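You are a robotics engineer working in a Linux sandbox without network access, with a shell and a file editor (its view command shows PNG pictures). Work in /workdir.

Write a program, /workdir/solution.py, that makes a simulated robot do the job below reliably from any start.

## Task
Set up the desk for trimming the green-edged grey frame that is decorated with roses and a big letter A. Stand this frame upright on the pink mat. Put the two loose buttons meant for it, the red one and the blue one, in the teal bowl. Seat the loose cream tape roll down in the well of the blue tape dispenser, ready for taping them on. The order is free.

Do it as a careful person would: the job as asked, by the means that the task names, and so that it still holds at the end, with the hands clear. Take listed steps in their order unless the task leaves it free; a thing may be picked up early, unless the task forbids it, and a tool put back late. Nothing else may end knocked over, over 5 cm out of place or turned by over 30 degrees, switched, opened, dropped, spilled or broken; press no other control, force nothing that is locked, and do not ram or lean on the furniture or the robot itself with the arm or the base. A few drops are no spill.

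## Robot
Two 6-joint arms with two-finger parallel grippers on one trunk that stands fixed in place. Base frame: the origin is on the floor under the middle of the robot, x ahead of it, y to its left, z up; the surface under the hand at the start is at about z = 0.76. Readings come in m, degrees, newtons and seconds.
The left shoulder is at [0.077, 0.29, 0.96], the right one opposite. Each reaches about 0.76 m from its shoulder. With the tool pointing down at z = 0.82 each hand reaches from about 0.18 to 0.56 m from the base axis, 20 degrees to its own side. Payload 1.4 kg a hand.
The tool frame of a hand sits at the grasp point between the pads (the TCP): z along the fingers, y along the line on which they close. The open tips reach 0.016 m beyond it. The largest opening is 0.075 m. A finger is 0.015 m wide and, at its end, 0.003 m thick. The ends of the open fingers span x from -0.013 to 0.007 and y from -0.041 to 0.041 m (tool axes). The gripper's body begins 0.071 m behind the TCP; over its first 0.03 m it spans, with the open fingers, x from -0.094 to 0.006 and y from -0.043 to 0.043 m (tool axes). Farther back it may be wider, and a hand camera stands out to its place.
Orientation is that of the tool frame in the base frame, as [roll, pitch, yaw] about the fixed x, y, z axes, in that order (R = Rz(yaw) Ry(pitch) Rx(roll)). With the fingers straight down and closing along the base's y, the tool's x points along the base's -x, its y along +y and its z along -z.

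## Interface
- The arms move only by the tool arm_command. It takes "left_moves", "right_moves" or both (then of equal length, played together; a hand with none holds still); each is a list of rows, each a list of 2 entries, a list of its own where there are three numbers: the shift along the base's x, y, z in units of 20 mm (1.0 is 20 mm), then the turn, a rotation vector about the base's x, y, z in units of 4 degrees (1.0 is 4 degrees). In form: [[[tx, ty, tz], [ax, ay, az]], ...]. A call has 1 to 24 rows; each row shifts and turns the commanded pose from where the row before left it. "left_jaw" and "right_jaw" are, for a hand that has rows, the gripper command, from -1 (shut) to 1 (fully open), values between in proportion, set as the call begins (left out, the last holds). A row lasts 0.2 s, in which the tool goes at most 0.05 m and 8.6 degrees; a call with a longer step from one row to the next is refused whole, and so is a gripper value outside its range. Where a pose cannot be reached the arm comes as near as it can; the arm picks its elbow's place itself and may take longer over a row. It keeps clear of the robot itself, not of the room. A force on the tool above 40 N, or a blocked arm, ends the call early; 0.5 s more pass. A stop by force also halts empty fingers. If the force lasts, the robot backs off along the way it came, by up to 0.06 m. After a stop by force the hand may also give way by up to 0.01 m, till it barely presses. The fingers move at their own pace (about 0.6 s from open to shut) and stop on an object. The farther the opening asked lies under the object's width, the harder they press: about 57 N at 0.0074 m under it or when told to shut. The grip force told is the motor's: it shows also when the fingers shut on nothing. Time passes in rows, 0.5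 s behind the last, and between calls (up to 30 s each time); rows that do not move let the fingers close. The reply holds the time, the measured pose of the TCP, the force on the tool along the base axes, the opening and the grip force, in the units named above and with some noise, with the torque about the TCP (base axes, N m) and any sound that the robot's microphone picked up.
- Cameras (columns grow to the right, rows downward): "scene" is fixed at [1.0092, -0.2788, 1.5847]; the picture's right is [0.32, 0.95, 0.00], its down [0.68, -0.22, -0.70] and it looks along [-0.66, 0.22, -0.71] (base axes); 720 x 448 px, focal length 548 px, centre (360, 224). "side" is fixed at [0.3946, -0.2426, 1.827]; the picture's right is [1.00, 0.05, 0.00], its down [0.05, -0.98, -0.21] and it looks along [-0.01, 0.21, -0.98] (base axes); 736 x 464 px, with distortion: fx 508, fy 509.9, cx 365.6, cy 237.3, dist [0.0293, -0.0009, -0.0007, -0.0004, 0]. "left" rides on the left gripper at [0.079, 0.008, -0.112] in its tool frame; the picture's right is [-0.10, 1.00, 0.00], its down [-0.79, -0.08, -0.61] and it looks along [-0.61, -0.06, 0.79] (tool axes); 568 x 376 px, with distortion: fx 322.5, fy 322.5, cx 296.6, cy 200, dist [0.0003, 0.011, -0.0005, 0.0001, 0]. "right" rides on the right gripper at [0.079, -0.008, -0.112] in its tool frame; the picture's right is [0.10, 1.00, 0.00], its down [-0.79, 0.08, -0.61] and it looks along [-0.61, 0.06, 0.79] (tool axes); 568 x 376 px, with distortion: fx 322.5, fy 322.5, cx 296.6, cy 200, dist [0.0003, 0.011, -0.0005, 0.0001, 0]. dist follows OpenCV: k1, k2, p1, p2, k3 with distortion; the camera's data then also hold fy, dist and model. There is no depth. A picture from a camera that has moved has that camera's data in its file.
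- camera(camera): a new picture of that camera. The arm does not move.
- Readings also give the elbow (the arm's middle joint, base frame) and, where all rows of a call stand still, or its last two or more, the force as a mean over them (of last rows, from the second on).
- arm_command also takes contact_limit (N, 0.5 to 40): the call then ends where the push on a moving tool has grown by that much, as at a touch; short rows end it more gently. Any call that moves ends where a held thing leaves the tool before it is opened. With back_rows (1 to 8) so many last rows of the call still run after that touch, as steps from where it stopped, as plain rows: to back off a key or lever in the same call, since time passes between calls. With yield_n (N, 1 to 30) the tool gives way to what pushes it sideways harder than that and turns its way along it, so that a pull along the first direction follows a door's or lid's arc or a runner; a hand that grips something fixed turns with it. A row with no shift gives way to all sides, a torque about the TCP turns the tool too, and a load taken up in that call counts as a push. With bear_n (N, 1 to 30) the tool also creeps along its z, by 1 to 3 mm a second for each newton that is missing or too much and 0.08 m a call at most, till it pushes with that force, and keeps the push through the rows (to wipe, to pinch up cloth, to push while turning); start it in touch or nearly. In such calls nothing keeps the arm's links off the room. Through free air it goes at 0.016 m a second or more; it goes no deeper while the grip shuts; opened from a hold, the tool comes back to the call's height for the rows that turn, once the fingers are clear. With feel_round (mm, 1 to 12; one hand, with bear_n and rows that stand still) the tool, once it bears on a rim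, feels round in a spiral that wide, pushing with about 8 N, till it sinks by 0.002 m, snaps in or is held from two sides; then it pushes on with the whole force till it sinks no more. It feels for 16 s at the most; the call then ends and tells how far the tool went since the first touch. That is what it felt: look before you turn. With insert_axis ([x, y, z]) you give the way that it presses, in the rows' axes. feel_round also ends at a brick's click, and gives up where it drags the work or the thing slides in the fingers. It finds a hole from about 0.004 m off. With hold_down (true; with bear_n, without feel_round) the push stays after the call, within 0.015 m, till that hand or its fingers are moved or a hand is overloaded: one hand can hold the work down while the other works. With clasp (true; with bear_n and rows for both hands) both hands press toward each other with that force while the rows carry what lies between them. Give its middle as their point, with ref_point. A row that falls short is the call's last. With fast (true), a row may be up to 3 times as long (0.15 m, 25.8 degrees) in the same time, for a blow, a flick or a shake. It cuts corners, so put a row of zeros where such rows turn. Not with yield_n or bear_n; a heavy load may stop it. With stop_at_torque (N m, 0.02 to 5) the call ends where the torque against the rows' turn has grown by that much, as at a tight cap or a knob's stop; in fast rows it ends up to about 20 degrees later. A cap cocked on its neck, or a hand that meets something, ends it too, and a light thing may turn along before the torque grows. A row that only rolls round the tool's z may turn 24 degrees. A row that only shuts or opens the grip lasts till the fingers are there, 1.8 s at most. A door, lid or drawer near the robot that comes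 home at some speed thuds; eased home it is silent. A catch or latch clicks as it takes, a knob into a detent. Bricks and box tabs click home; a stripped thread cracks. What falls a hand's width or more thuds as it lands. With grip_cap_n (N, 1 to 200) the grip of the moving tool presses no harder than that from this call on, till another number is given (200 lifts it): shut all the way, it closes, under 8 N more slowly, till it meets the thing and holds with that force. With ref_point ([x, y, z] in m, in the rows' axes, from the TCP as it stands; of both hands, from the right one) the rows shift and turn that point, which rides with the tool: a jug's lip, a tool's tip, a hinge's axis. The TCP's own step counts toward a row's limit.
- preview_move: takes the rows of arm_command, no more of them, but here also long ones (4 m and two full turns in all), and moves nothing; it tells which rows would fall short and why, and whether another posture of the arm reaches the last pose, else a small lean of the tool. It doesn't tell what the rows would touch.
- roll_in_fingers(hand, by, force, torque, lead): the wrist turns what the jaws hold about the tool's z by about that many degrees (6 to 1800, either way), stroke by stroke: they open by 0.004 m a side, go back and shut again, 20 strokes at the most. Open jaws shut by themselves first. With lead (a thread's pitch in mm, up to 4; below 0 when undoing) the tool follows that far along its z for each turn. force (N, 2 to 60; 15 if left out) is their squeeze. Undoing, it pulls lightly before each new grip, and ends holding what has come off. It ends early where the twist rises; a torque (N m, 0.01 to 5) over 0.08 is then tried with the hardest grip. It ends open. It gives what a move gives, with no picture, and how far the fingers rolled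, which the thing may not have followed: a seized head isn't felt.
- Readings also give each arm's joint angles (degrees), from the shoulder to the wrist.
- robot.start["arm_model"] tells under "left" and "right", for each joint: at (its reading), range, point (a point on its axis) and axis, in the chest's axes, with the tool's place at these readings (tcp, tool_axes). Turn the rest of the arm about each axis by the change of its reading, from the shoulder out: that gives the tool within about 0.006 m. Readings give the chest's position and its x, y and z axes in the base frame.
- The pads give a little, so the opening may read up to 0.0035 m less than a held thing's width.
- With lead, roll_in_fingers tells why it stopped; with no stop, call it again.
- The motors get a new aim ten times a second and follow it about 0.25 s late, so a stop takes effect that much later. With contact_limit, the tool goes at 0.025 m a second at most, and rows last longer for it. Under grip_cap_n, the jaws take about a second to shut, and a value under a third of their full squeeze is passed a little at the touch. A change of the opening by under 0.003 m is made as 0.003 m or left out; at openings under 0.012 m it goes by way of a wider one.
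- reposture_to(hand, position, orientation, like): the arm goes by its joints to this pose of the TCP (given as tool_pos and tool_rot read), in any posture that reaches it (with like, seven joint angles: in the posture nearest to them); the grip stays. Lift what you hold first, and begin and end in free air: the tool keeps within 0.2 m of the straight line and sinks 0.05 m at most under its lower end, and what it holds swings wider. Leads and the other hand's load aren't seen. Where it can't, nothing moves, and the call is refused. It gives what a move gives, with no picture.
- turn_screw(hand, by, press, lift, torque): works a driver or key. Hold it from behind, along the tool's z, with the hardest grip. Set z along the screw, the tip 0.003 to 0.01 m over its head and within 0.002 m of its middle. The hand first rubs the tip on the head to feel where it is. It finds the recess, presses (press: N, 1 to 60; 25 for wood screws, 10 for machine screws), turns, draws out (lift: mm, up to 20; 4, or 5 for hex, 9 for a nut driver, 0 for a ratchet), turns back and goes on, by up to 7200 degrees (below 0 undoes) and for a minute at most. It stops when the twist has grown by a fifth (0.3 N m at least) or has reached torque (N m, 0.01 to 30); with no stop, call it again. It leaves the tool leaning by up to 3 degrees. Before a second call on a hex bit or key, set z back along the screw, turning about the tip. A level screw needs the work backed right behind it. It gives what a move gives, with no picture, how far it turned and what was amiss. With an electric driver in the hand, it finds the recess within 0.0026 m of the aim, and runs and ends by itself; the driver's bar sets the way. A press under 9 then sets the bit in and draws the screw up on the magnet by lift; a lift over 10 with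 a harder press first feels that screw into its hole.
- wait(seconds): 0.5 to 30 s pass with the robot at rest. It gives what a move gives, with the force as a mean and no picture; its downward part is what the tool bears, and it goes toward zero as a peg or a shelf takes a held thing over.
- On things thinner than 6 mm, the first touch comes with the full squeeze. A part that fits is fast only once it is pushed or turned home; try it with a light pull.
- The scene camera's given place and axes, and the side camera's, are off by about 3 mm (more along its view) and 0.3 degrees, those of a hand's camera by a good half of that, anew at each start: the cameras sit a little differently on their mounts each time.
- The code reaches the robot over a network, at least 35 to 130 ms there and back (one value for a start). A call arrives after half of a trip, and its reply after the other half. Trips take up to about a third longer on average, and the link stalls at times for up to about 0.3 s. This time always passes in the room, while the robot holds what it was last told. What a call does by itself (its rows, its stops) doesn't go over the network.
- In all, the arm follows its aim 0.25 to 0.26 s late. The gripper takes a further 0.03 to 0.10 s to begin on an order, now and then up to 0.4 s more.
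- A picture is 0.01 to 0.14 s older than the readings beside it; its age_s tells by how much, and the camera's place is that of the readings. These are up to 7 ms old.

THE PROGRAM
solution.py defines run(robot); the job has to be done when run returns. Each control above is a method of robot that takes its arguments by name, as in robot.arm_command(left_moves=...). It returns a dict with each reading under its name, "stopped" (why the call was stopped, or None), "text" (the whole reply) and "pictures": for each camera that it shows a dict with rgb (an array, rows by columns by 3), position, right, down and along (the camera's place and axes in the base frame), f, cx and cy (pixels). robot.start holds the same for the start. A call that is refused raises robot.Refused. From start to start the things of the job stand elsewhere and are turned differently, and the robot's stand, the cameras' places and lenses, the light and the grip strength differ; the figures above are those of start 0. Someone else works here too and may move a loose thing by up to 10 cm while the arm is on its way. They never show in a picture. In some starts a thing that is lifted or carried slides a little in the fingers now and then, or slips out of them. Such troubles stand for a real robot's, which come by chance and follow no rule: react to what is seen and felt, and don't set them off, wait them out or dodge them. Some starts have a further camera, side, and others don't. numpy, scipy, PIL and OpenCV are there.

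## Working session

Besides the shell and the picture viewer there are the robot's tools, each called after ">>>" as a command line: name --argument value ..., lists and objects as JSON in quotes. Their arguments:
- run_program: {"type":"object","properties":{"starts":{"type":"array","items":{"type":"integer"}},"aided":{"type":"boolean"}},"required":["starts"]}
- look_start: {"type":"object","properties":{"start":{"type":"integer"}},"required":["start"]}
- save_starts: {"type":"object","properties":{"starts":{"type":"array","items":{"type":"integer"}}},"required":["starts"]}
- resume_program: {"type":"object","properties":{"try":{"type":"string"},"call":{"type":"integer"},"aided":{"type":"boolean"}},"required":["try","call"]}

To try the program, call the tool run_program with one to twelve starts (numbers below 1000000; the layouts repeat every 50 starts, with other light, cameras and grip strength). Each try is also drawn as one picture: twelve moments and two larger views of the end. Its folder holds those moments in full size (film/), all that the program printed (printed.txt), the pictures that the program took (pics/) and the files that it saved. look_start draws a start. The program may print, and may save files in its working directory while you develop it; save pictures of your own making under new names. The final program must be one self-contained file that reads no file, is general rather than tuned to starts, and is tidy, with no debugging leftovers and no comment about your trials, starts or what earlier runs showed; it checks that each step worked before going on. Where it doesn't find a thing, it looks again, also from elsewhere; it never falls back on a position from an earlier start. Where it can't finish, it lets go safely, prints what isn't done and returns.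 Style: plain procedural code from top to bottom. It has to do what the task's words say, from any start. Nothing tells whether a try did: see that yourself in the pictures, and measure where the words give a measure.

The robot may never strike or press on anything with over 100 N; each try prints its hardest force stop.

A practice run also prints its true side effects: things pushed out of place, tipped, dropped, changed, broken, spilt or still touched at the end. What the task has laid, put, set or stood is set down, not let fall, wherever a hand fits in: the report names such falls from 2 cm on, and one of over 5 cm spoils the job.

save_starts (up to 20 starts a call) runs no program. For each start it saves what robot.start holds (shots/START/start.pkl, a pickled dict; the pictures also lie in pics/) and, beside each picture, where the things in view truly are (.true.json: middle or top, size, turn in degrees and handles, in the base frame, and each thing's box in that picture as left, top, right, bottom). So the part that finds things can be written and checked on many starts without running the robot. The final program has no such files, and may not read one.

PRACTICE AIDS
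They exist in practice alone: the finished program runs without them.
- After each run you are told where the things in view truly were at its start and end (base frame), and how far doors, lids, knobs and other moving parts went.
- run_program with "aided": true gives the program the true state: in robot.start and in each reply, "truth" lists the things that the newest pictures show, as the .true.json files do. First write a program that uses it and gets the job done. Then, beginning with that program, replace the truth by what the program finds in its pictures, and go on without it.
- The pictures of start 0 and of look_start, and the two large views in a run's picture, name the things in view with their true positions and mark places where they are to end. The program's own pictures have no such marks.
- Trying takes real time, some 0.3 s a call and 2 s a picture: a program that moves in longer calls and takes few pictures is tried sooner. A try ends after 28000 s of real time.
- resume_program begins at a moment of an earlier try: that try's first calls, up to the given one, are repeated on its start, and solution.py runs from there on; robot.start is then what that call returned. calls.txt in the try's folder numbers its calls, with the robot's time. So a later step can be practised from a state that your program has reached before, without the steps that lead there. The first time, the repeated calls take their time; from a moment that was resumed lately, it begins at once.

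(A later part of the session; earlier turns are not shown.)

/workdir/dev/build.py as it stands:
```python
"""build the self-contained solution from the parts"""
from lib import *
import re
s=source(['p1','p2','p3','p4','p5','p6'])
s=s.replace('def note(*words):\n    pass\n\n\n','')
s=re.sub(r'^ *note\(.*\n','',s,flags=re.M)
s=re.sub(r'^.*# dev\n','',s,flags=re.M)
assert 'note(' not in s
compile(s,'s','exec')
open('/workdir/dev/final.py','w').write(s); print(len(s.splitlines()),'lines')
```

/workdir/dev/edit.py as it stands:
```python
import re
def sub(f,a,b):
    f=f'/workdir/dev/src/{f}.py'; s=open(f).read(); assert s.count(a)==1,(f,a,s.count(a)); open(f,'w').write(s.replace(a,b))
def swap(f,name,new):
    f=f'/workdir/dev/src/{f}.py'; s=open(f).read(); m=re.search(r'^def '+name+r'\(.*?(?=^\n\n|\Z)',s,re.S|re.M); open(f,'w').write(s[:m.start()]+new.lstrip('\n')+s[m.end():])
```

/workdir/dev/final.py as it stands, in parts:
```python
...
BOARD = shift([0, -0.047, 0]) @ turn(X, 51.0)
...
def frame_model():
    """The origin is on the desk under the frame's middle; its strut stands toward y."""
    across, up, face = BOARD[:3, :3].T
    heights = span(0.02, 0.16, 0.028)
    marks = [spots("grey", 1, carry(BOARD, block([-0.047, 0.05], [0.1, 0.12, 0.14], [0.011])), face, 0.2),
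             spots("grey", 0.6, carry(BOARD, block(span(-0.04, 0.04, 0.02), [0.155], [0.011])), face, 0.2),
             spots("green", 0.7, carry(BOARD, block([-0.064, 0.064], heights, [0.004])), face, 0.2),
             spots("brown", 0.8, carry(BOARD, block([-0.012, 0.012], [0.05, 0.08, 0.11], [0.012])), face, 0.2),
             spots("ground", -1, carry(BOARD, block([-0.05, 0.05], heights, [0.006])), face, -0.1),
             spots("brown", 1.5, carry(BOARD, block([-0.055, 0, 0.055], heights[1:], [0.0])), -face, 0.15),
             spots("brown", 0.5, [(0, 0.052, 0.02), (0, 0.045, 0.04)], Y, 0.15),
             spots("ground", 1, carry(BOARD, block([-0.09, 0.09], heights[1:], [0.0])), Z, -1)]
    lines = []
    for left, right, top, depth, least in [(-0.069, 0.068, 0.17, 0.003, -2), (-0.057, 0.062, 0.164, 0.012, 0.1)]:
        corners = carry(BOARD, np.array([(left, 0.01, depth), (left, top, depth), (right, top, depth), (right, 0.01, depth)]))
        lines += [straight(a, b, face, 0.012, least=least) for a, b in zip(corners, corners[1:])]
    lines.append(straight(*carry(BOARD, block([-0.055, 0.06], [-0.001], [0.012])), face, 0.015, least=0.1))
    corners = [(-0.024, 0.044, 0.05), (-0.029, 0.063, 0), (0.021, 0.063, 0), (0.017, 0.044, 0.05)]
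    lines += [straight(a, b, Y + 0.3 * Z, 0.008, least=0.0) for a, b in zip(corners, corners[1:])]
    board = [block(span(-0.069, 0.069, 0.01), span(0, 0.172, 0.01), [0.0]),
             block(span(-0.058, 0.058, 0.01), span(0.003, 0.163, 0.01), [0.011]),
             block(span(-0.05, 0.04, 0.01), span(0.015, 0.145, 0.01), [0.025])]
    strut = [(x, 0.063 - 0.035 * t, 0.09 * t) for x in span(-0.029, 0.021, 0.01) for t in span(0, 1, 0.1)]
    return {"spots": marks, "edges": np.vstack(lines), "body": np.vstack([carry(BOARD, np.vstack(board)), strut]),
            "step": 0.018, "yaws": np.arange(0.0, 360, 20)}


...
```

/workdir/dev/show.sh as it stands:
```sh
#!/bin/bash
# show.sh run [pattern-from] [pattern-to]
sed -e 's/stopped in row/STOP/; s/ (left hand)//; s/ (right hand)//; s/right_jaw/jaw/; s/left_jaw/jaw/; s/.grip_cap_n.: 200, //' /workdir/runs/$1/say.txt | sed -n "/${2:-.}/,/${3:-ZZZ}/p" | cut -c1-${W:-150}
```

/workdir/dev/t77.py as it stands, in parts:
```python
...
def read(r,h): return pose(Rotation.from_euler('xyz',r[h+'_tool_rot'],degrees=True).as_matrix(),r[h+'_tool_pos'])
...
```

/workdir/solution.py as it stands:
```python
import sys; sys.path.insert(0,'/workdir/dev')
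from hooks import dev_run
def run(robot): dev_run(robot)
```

View /workdir/runs/032_start371/film.png

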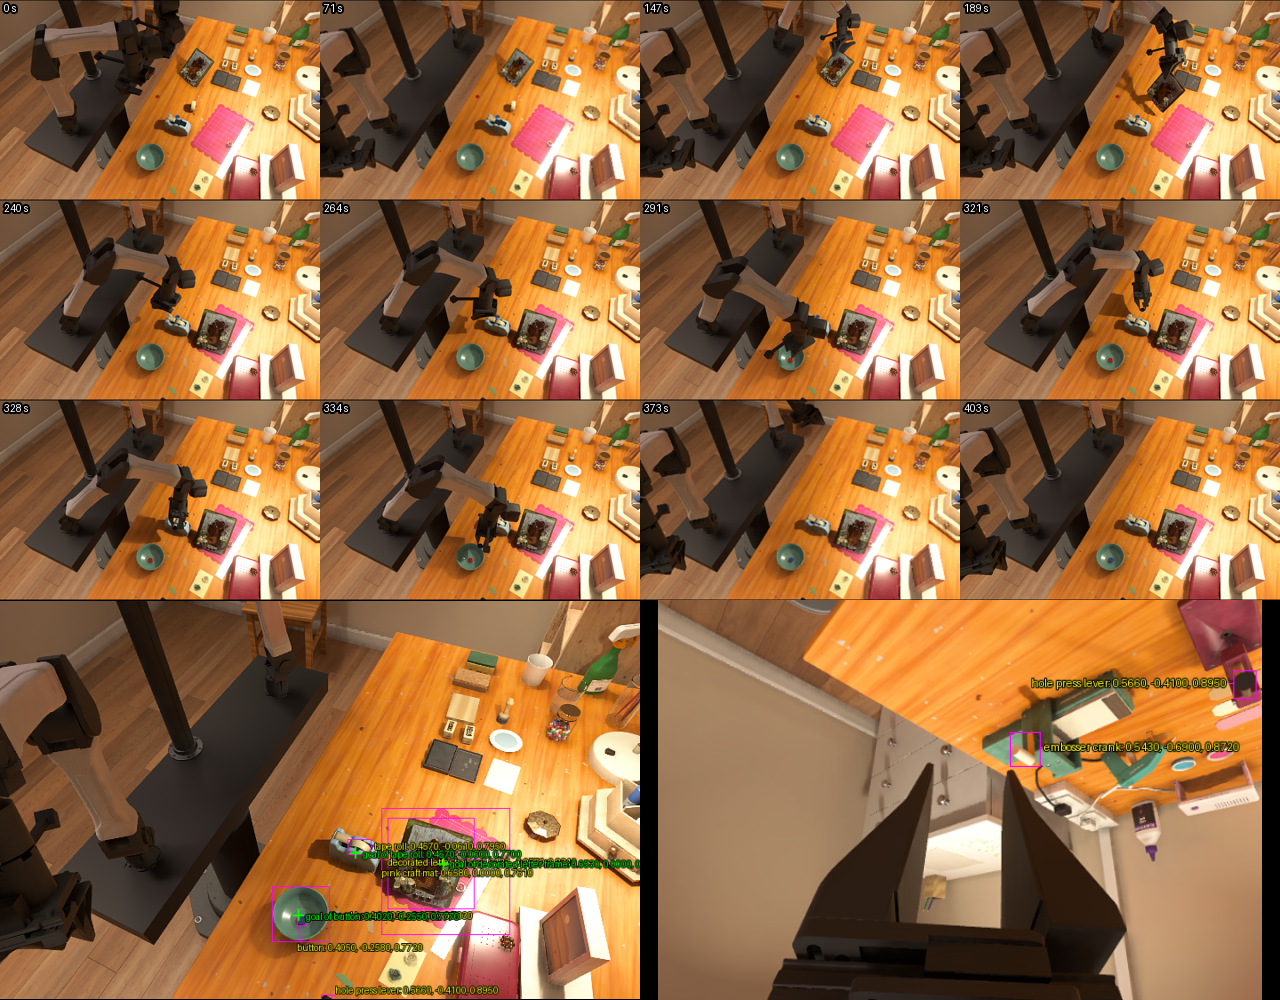

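```bash
cd /workdir/dev; W=190 ./show.sh 032_start353 'took frame' 'PLAN red' | grep -v -E '^  pic|n=1  ' | head -70; for r in 031_start302 032_start371 032_start377 032_start380; do echo == $r; W=190 ./show.sh $r 'took frame' 'PLAN' | grep -E 'gauge|FAILED|down'; done
```

```text
took frame left
  #103 t=158.8 l n=8  [0.4372, 0.2356, 0.9149] F [-4.2, 2.0, -4.1] gap 0.0117 55.2  
  gauge frame [415.9 292.  864.9] yaw 155 err [ 2.9  3.  -0.1] 0.6 [1.49 1.53] [  0.2  -2.5  -0.3 -20.9  -0.4  -2.6] 0.002
  #108 t=164.8 l n=6  [0.4556, 0.2187, 0.9092] F [-5.1, 2.7, -2.8] gap 0.0117 55.2  
  gauge frame [444.7 279.3 856.5] yaw 143 err [4.7 3.3 2.5] 0.4 [1.5  1.54] [  0.6   0.6  -0.1  -6.  -83.3  10.5] 0.013
  #113 t=168.2 l n=6  [0.475, 0.2104, 0.9187] F [-2.6, 1.3, 0.5] gap 0.0033 54.8  
TRAVEL FAILED ('left', array([ 26.933,  54.176,  51.983,  33.796,  96.28 , -86.406]), 0.13)
setback
regauge frame [459.9 280.7 877.1] yaw 142 err [-30.1  -3.3  39.1] 1.6 [0.78 1.08] [ -2.7   2.4   5.9  16.1 234.   71.1] 0.027
  #116 t=171.0 l n=5  [0.4754, 0.2089, 0.9137] F [-0.1, -0.8, 4.0] gap 0.0033 55.2  
  #117 t=172.8 l n=2 {'jaw': 0.5466666666666669} [0.4749, 0.2093, 0.9149] F [-0.3, 1.4, -0.1] gap 0.058 0.1  
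  #118 t=175.8 l n=12  [0.4518, 0.1808, 0.9695] F [-0.6, 1.8, -2.5] gap 0.058 0.1  
  #119 t=180.0 l n=18  [0.2309, 0.5019, 1.13] F [2.0, 1.6, 1.1] gap 0.058 0.2  
  #120 t=184.4 l n=18  [0.3746, 0.3003, 1.1185] F [0.3, 1.1, 2.3] gap 0.058 0.0  
  #122 t=190.2 l n=24  [0.3097, 0.0852, 1.0704] F [-2.6, 3.2, -3.2] gap 0.058 0.1  
  #124 t=195.5 l n=21  [0.3033, 0.2649, 1.1117] F [0.3, -2.3, 2.7] gap 0.058 0.1  
  #126 t=201.3 l n=24  [0.2415, 0.4867, 1.1241] F [-0.6, -2.0, -3.5] gap 0.058 0.1  
  #127 t=202.7 l n=4  [0.2311, 0.5029, 1.1291] F [-0.7, -2.7, -3.2] gap 0.058 0.1  
  #128 t=206.9 r n=18  [0.3726, -0.2992, 1.1199] F [0.3, -2.5, 2.9] gap 0.075 0.0  
  #130 t=212.8 r n=24  [0.3094, -0.0848, 1.0699] F [-4.4, -4.0, -4.9] gap 0.075 0.1  
  #132 t=218.1 r n=21  [0.3022, -0.2646, 1.1103] F [-0.3, 1.6, 1.9] gap 0.075 0.1  
  #134 t=223.9 r n=24  [0.2416, -0.4857, 1.1249] F [0.3, 0.3, -0.4] gap 0.075 0.1  
  #135 t=225.3 r n=4  [0.2304, -0.5024, 1.1287] F [-0.4, 2.4, -3.0] gap 0.075 0.1  
find frame [490.1 282.8 829. ] yaw 146 err [3.1 4.8 1. ] 1.8 [1.57]
find dispenser [505.   -7.6 788. ] yaw 0 [1.29 1.49]
find bowl [ 416.5 -233.9  783. ] yaw 0 err [ 3.5 -0.9  0. ] [1.98 2.18]
find roll [513.3  -6.7 794.5] yaw 90 err [ 6.3  2.3 -0.5] -2.8 [0.71 1.83]
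find red button [545.8 129.3 762. ] yaw 0 err [3.8 3.3 0. ] [ 1.39 -0.04  1.84]
find blue button [344.   43.3 762. ] yaw 0 err [4.  2.3 0. ] [ 1.6  -0.04  2.05]
PLAN frame left final 6.6 place [0.708 0.108 0.762] skew [0. 0. 0.] q [ 26.  45.  75.  52. 130. -13.] [ 27.  55.  59.  26.  97. -85.]
  #138 t=235.7 l n=1 {'jaw': 0.5466666666666669} [0.2308, 0.5037, 1.13] F [-0.6, -1.2, -1.1] gap 0.058 0.2  
  #139 t=241.2 l n=23  [0.4731, 0.2011, 0.9557] F [-1.6, 2.5, 0.8] gap 0.058 0.0  
  #142 t=243.0 l n=5  [0.4796, 0.1803, 0.9298] F [-4.5, 2.9, 0.1] gap 0.058 0.1  
refit frame [489.7 282.1 829. ] yaw 146 err [2.7 4.1 1. ] 1.9 [1.52 1.52 1.67] False
  #147 t=246.8 l n=8  [0.4923, 0.202, 0.9015] F [-2.1, -0.7, 1.4] gap 0.058 0.1  
  #148 t=248.8 l n=7  [0.5, 0.2181, 0.8778] F [-1.3, -0.1, 1.1] gap 0.058 0.0  
refit frame [491.5 282.4 829. ] yaw 144 err [4.5 4.4 1. ] 0.2 [1.46 1.46 1.  ] False
  #153 t=251.5 l n=2 {'jaw': -1.0} [0.5019, 0.219, 0.8785] F [-2.6, 0.6, 1.4] gap 0.0117 54.5  
took frame left
  #154 t=253.7 l n=8  [0.5003, 0.2164, 0.9127] F [-1.2, 0.2, -2.9] gap 0.0117 55.0  
  gauge frame [486.5 276.2 860.9] yaw 146 err [ 2.5  3.2 -0.1] 1.7 [1.56 1.58] [  1.   -2.1   0.2 -19.2   1.4 -29.3] 0.004
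  #159 t=259.3 l n=5  [0.5092, 0.1956, 0.918] F [0.3, -0.8, -3.2] gap 0.0117 54.8  
  gauge frame [502.1 255.1 863.3] yaw 138 err [4.1 3.1 1.3] -0.2 [1.5  1.47] [ 0.4 -0.4 -0.3  7.8 -0.8 -0.4] 0.001
  #164 t=262.6 l n=6  [0.5311, 0.1792, 0.915] F [-2.4, 0.7, -1.3] gap 0.0117 55.0  
  gauge frame [531.6 239.5 859.1] yaw 129 err [4.6 4.5 1.1] 0.2 [1.49 1.52] [ 0.7  0.3  0.2 14.4 -3.9 -8.9] 0.002
  #169 t=265.9 l n=6  [0.5497, 0.1631, 0.9105] F [-6.4, 4.5, -2.6] gap 0.0117 54.4  
  gauge frame [557.7 222.8 854.7] yaw 119 err [4.7 3.8 1.7] -0.6 [1.48 1.44] [ 0.3 -0.6 -0.3  8.1  0.6 -0.3] 0.002
  #174 t=269.2 l n=6  [0.572, 0.1454, 0.9089] F [-1.3, 1.1, -3.1] gap 0.0117 55.0  
  gauge frame [588.6 203.  852.1] yaw 110 err [3.6 3.  1.1] -0.1 [1.33 1.34] [ 0.6 -1.6 -0.3 -0.7 -2.5 -4. ] 0.002
  #179 t=272.5 l n=6  [0.5922, 0.1279, 0.9074] F [1.1, -0.9, -0.5] gap 0.0117 55.1  
  gauge frame [617.5 182.3 850.5] yaw 100 err [3.5 3.3 1.5] -0.2 [1.25 1.23] [ 0.4 -0.5 -0.6 11.1 -0.7  1.4] 0.002
  #184 t=275.8 l n=6  [0.6086, 0.1104, 0.907] F [-5.4, 3.6, -2.2] gap 0.0117 54.9  
  gauge frame [641.9 161.7 849.8] yaw 91 err [4.9 2.7 0.8] -0.7 [1.27 1.21] [  0.1  -0.1   0.   15.  -12.6   0.8] 0.002
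  #189 t=279.3 l n=7  [0.6302, 0.0888, 0.9107] F [-4.6, 3.0, -1.5] gap 0.0117 55.0  
  gauge frame [674.1 134.9 855.3] yaw 81 err [6.1 2.9 1.3] -0.5 [1.17 1.17] [-0.4 -0.5  0.4 13.2 -0.7  6.7] 0.002
  #194 t=282.9 l n=7  [0.6461, 0.0706, 0.906] F [-5.8, 2.6, -2.4] gap 0.0117 55.0  
  gauge frame [696.  107.9 851.1] yaw 69 err [5.  2.9 0.1] -2.1 [1.2 1.2] [ -0.4  -1.4   0.   11.2 -17.7  20.2] 0.004
  #199 t=286.0 l n=5  [0.6489, 0.0684, 0.911] F [1.1, -0.3, -2.4] gap 0.0117 54.6  
refit dispenser [504.9  -8.1 788. ] yaw -0 err [4.9 1.9 0. ] -0.4 [0.92 0.66 1.36] False
regauge frame [700.4 106.2 857. ] yaw 69 err [5.4 3.2 1. ] -1.1 [1.24 1.24] [-0.6 -1.1  0.1 12.5 -8.5 15.1] 0.003
  #204 t=289.7 l n=6  [0.6493, 0.0698, 0.8908] F [6.4, -2.4, -1.2] gap 0.0117 55.3  
  #205 t=291.1 l n=4  [0.6508, 0.07, 0.8928] F [5.7, -2.9, -2.3] gap 0.0117 54.9  
  #206 t=293.1 l n=7  [0.6527, 0.0696, 0.8847] F [-0.1, 0.1, -0.6] gap 0.0117 55.3  
  #207 t=294.5 l n=4  [0.6538, 0.0703, 0.8836] F [1.8, -0.9, 1.6] gap 0.0117 55.0  
  #208 t=295.9 l n=4  [0.6531, 0.0685, 0.8833] F [8.9, -5.4, 2.0] gap 0.0117 54.8  
  #209 t=297.2 l n=4  [0.6536, 0.0704, 0.8831] F [4.3, -3.6, 2.9] gap 0.0117 54.9  
down 0.5
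  #210 t=298.6 l n=2 {'jaw': 0.5466666666666669} [0.6555, 0.0694, 0.8809] F [1.3, -2.1, 0.3] gap 0.0576 0.0  
  #211 t=301.4 l n=11  [0.6132, 0.0826, 0.9282] F [5.8, -2.9, -0.9] gap 0.0576 0.1  
refit frame [708.4 107.9 831. ] yaw 70 err [5.4 2.9 0. ] -1.9 [1.14 1.15 2.25] False
== 031_start302
  gauge frame [367.6 311.  864.8] yaw 96 err [ 2.6 15.  -0.2] -1.1 [1.56 1.59] [ 0.2 -1.6 -0.5 13.5 12.  19.7] 0.004
  gauge frame [381.2 286.6 854.4] yaw 92 err [ 3.2 14.6  0.4] -0.6 [1.56 1.6 ] [-0.4 -1.1 -0.6 17.   3.6 11.4] 0.004
  gauge frame [416.1 251.5 849.6] yaw 82 err [ 4.1 12.5  3.6] -1.3 [1.48 1.58] [  -0.1    0.3    4.2  -16.1 -245.     9.7] 0.037
TRAVEL FAILED ('left', array([ 26.586,  46.916,  66.49 ,  31.79 ,  93.688, -81.696]), 0.13)
  gauge frame [414.1 246.3 873.9] yaw 81 err [ 4.1 13.3  3.9] -1.2 [1.58 1.57] [-0.2  0.4  0.5  8.7  0.5  5.2] 0.001
  gauge frame [432.5 235.3 865.8] yaw 80 err [ 3.5 13.3  3.8] -1.2 [1.58 1.58] [-0.   0.3  0.3 10.1  2.6  5. ] 0.001
  gauge frame [457.6 221.6 865.9] yaw 78 err [ 3.6 12.6  3.9] -1.0 [1.55 1.55] [ 0.   0.3 -0.1  8.6 -3.   2.4] 0.001
  gauge frame [489.6 205.4 862.2] yaw 76 err [ 3.6 12.4  2.2] -1.6 [1.49 1.5 ] [ 0.1 -0.1  0.7  5.3 -5.2 -3.4] 0.002
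  gauge frame [516.  191.2 857.9] yaw 75 err [ 4.  12.2  3.9] -1.4 [1.48 1.48] [-0.5  0.3 -0.1  8.   0.6  4.5] 0.001
  gauge frame [545.7 169.3 852.7] yaw 75 err [ 4.7 12.3  3.7] -1.5 [1.43 1.44] [-0.3  0.6  0.2 13.5 -2.2  0.6] 0.001
  gauge frame [568.2 154.  852.6] yaw 75 err [ 4.2 12.   3.6] -0.3 [1.39 1.4 ] [-0.5  0.6  0.4 14.7  5.2 -3.9] 0.002
  gauge frame [596.2 140.3 853.6] yaw 74 err [ 5.2 11.3  3.6] -0.4 [1.31 1.3 ] [ 0.2  0.2  0.2  9.5 -3.  -7.1] 0.001
  gauge frame [620.7 129.2 853.9] yaw 72 err [ 4.7 11.2  3.9] -1.3 [1.24 1.24] [-0.5 -0.4  0.2  7.2 -1.7  1.5] 0.001
  gauge frame [645.  117.2 849.2] yaw 70 err [ 4.  12.2  2.2] -0.8 [1.3  1.31] [  0.2  -2.3   0.6  -6.3  -8.6 -11.6] 0.003
regauge frame [650.5 114.  853.9] yaw 69 err [ 3.5 12.   2.9] -1.5 [1.31 1.32] [-0.2 -2.6  0.6 -5.  -8.2 -2.7] 0.003
down 1.8
== 032_start371
  gauge frame [420.9 291.4 865.7] yaw -32 err [9.9 3.4 1.7] -1.6 [1.71 1.69] [ -0.    1.1   0.    4.3 -25.2  -7.2] 0.004
  gauge frame [420.9 269.5 880.5] yaw -36 err [9.9 1.5 1.5] -1.6 [1.67 1.72] [  1.2   2.2  -0.2  17.  -34.4 -19. ] 0.005
  gauge frame [424.3 240.7 912. ] yaw -40 err [10.3  0.7  3. ] -1.2 [1.49 1.53] [  0.5   0.6  -0.9   2.5 -32.4 -20.1] 0.005
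  gauge frame [419.2 215.8 937.4] yaw -49 err [10.2  1.8  2.4] -1.4 [1.53 1.51] [  0.2   1.8  -0.2   6.2  56.6 -13.4] 0.008
  gauge frame [425.8 203.  940.1] yaw -52 err [9.8 3.  2.1] -1.8 [1.57 1.53] [ 0.4  1.6 -0.8  4.2 62.9 -9.7] 0.009
  gauge frame [442.8 189.5 926.5] yaw -50 err [9.8 1.5 3.5] -0.2 [1.48 1.52] [  0.1  -2.1   0.1 -20.   43.7 -17.9] 0.006
  gauge frame [462.1 178.5 911.1] yaw -50 err [10.1  3.5  1.1] -2.0 [1.51 1.5 ] [ 0.6  1.1 -0.6 -1.5 65.2 -2.1] 0.008
  gauge frame [477.8 165.4 904.2] yaw -47 err [ 9.8  3.4 -0.8] -1.9 [1.5  1.53] [  0.6   1.7  -0.8 -11.3  82.7 -16. ] 0.01
  gauge frame [501.4 143.8 900.5] yaw -43 err [ 9.4  3.8 -0.5] -2.2 [1.44 1.49] [ 0.4  1.3 -0.1 -0.4 77.9 -7.7] 0.01
  gauge frame [517.7 124.7 898.4] yaw -42 err [9.7 2.7 0.4] -2.8 [1.43 1.51] [  0.2   0.9   0.5   6.6 134.8   5.8] 0.019
TRAVEL FAILED ('left', array([30.209, 34.323, 93.395, -8.291, 90.771, 49.371]), 0.13)
  gauge frame [518.1 124.  897.1] yaw -41 err [10.1  2.  -0.9] -2.2 [1.51 1.53] [  1.5  -0.    1.   -3.7 -13.6  -3.5] 0.002
  gauge frame [518.2 105.4 883.3] yaw -38 err [10.2  2.4  0.3] -2.6 [1.51 1.53] [ 0.5 -0.   0.4 -3.9 -5.3 -3.9] 0.001
  gauge frame [537.5  86.3 876.7] yaw -32 err [ 9.5  2.3 -0.3] -1.6 [1.51 1.51] [ 1.3  0.1  0.6 -5.2 -9.4 -9.6] 0.002
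  gauge frame [556.3  63.5 876.8] yaw -26 err [ 9.3  2.5 -0.2] -2.0 [1.5  1.51] [  1.1   0.2   0.7  -4.9  -7.3 -10.8] 0.002
  gauge frame [572.1  39.  876.1] yaw -20 err [ 9.1  2.  -1.9] -1.7 [1.45 1.54] [  2.6   0.5   0.8  -7.1 -17.3 -10.7] 0.003
  gauge frame [590.1  10.7 886.4] yaw -15 err [ 9.1  2.7 -0.6] -2.8 [1.62 1.6 ] [  0.6   0.5  -0.2   0.1  -2.4 -11.3] 0.001
  gauge frame [600.1 -14.4 876.6] yaw -8 err [ 9.1  1.6 -0.4] -2.1 [1.65 1.65] [  0.6   0.7   0.    1.5  -6.2 -13.3] 0.002
  gauge frame [605.1 -33.1 858.3] yaw -3 err [ 9.1  1.9 -0.7] -2.3 [1.61 1.63] [ -0.1   0.3   0.3   0.1  -1.2 -10.7] 0.001
regauge frame [608.1 -44.7 847.8] yaw 0 err [ 9.1  1.3 -1.2] -1.5 [1.65 1.66] [  0.5   0.6   0.7  -5.7  -2.9 -16.2] 0.002
down -2.7
== 032_start377
  gauge frame [417.8 280.1 864.1] yaw 171 err [-0.2 -6.9 -0.9] -0.6 [1.52 1.5 ] [ 0.4 -0.4  0.3  4.4 -1.8  0.9] 0.001
  gauge frame [434.3 266.3 869.6] yaw 162 err [ 0.3 -6.7 -0.4] -1.5 [1.47 1.48] [ 0.1 -0.1 -0.4  2.6 -3.8 -2.2] 0.001
  gauge frame [449.9 253.5 876. ] yaw 150 err [ 0.9 -6.5  0. ] -0.0 [1.44 1.44] [  0.1   0.2  -0.1  -5.5 -15.5 -18.6] 0.003
  gauge frame [468.3 236.1 871. ] yaw 140 err [ 1.3 -6.9  0. ] -1.4 [1.45 1.46] [ -0.9  -0.6  -0.4  -3.3 -18.1  -4.8] 0.003
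  gauge frame [491.2 210.7 863.2] yaw 130 err [ 0.2 -6.3 -0.8] 0.3 [1.35 1.43] [ -0.3  -1.7  -0.4 -18.6 -22.9 -23. ] 0.004
  gauge frame [514.1 183.4 859.1] yaw 119 err [ 0.1 -5.6 -0.9] -1.3 [1.39 1.41] [ -0.9  -1.7  -0.5  -7.7 -12.8  -4.3] 0.003
  gauge frame [534.1 156.6 858.5] yaw 110 err [ 1.1 -5.4  0.5] -0.9 [1.38 1.38] [ -1.    0.1  -1.   -2.4 -12.4 -13.8] 0.003
  gauge frame [552.8 125.6 854.9] yaw 100 err [-0.2 -5.4 -0.1] -0.3 [1.3  1.29] [ -1.1  -1.8  -0.1 -20.4 -69.2 -16.5] 0.01
  gauge frame [582.7  99.  849. ] yaw 88 err [ 0.7 -4.   3. ] 0.3 [1.3  1.27] [  -0.6   -1.5   -0.1  -32.  -134.3  -18.8] 0.02
TRAVEL FAILED ('left', array([ 26.245,  41.894,  73.878,  22.365,  87.101, -73.432]), 0.13)
  gauge frame [582.9  99.2 874.4] yaw 88 err [-0.1 -3.8  2.4] 0.2 [1.3  1.26] [ 0.2 -0.2  0.6  3.5 -5.6 -1.5] 0.001
  gauge frame [611.2  99.3 858.5] yaw 84 err [ 0.2 -4.7  2.5] -0.4 [1.28 1.29] [ 0.3 -0.5  0.5  2.2 -6.5  3.1] 0.001
regauge frame [641.3 101.3 853.8] yaw 80 err [-0.7 -4.7  2.8] 0.1 [1.28 1.29] [ 0.5  0.   0.2  0.5 -8.8 -5.3] 0.001
down 2.2
== 032_start380
  gauge frame [512.5 160.8 853.8] yaw -107 err [  2.5 -11.2  -6.2] 0.2 [1.15 1.3 ] [ -3.8  -5.7  -5.1  -2.2 171.  -18.6] 0.029
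TRAVEL FAILED ('right', array([ 41.145,  53.897,  63.222,   8.751, 142.768,  74.649]), 0.13)
  gauge frame [511.9 164.2 859.2] yaw -107 err [ 1.9 -8.8 -1.8] -0.1 [1.52 1.54] [ -1.1   1.3  -0.1 -37.  -39.5  21.7] 0.009
  gauge frame [523.2 155.4 851.3] yaw -115 err [ 2.2 -9.6 -3.7] 1.6 [1.42 1.48] [ -0.4  -0.8   0.4 -48.2 -31.2  10.5] 0.008
  gauge frame [533.2 149.7 868.3] yaw -126 err [ 2.2 -8.3 -2.7] 0.1 [1.44 1.44] [ -0.5   1.4  -0.7 -37.9 -44.1  19.1] 0.01
  gauge frame [547.8 152.8 892.2] yaw -135 err [ 0.8 -8.2 -5.8] 0.1 [1.41 1.44] [  0.5   1.3  -0.1 -37.  -30.7  22.8] 0.009
  gauge frame [564.5 170.2 896.4] yaw -143 err [ 1.5 -8.8 -3.6] 0.8 [1.38 1.39] [ -0.2   1.3  -1.4 -36.1 -37.2  23.2] 0.008
  gauge frame [578.9 178.1 897.6] yaw -151 err [ 1.9 -7.9 -4.4] 0.3 [1.4  1.42] [ -0.    1.2  -1.  -39.  -31.5  25.9] 0.009
  gauge frame [601.3 159.1 881.9] yaw -162 err [  3.3 -10.9  -5.1] -0.7 [1.38 1.42] [  0.6  -1.1  -0.5 -18.4 -32.3   9.9] 0.004
  gauge frame [625.6 135.6 867.7] yaw -173 err [ 2.6 -8.4 -4.3] 1.8 [1.56 1.5 ] [ -0.1  -1.9  -0.8 -57.9 -28.4  14.4] 0.007
  gauge frame [644.1 113.9 858.7] yaw 176 err [ 3.1 -8.1 -3.3] 1.5 [1.54 1.57] [ -0.6  -2.7  -1.8 -57.7 -34.6  30.1] 0.008
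  gauge frame [663.3  84.5 853.4] yaw 164 err [ 4.3 -9.5 -3.6] 0.8 [1.46 1.42] [ -0.2  -2.3  -2.7 -50.2 -50.3  22. ] 0.009
  gauge frame [672.3  56.2 848.8] yaw 153 err [  4.3 -10.8  -5.2] -0.6 [1.23 1.29] [ -0.2  -2.3  -1.5 -19.9 -50.5  20.5] 0.006
  gauge frame [680.   24.2 852.6] yaw 142 err [  3.  -10.8  -7.4] -0.9 [1.17 1.15] [ -0.   -2.9  -1.6  -7.2 -39.3  32.8] 0.006
regauge frame [680.2  18.1 863.3] yaw 140 err [ 3.2 -9.9  0.3] -0.8 [1.11 1.2 ] [ -4.4   0.5  -4.9 -31.5 -51.4  41.5] 0.015
down -2.5
```

```bash
cd /workdir/dev; rm -rf src_v8; cp -r src src_v8; python3 build.py; cp final.py ../solution.py; cd ..; python3 -m py_compile solution.py; grep -n -E '^import|^from|note\(|# dev|truth|pickle|print\(' solution.py; python3 - <<'E'
import ast,builtins
src=open('/workdir/solution.py').read(); t=ast.parse(src)
defs=[n.name for n in t.body if isinstance(n,ast.FunctionDef)]
consts=[x.id for n in t.body if isinstance(n,ast.Assign) for g in n.targets for x in ast.walk(g) if isinstance(x,ast.Name)]
used=[n.id for n in ast.walk(t) if isinstance(n,ast.Name) and isinstance(n.ctx,ast.Load)]
print('unused',[d for d in defs+consts if d not in used], 'dups',[d for d in set(defs) if defs.count(d)>1])
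for f in ast.walk(t):
    if isinstance(f,ast.FunctionDef):
        st={n.id for n in ast.walk(f) if isinstance(n,ast.Name) and isinstance(n.ctx,ast.Store)}|{a.arg for a in f.args.args}
        ld={n.id for n in ast.walk(f) if isinstance(n,ast.Name) and isinstance(n.ctx,ast.Load)}
        if st-ld-{'_'}: print(f.name,st-ld-{'_'})
E
```

```text
1657 lines
7:import cv2
8:import numpy as np
9:from scipy import ndimage
10:from scipy.spatial import cKDTree
11:from scipy.spatial.transform import Rotation
363:def footprint(picture, points):
372:    i, j = np.nonzero(sample(picture["open"], project(picture, coarse)) * (footprint(picture, coarse) < 0.005))
381:    pixels, size = project(picture, points), footprint(picture, points)
403:    weight = blur(valid, 2) * valid * (CELL / np.maximum(footprint(picture, GRID[part]), CELL)) ** 2
1657:    print("Not done: " + "; ".join(left) + "." if left else "Done.")
unused ['run'] dups []
frame_model {'up', 'across'}
```

```bash
cd /workdir/dev; python3 - <<'E'
from edit import *
sub('p3','    across, up, face = BOARD[:3, :3].T\n','    face = BOARD[:3, 2]\n')
E
python3 build.py; cp final.py ../solution.py; cd ..; python3 -c "import solution; print(len(solution.MODELS))"; rm -rf __pycache__; md5sum solution.py
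```

```text
1657 lines
6
dea91fe7b1af726a8794965fb65be5cb  solution.py
```

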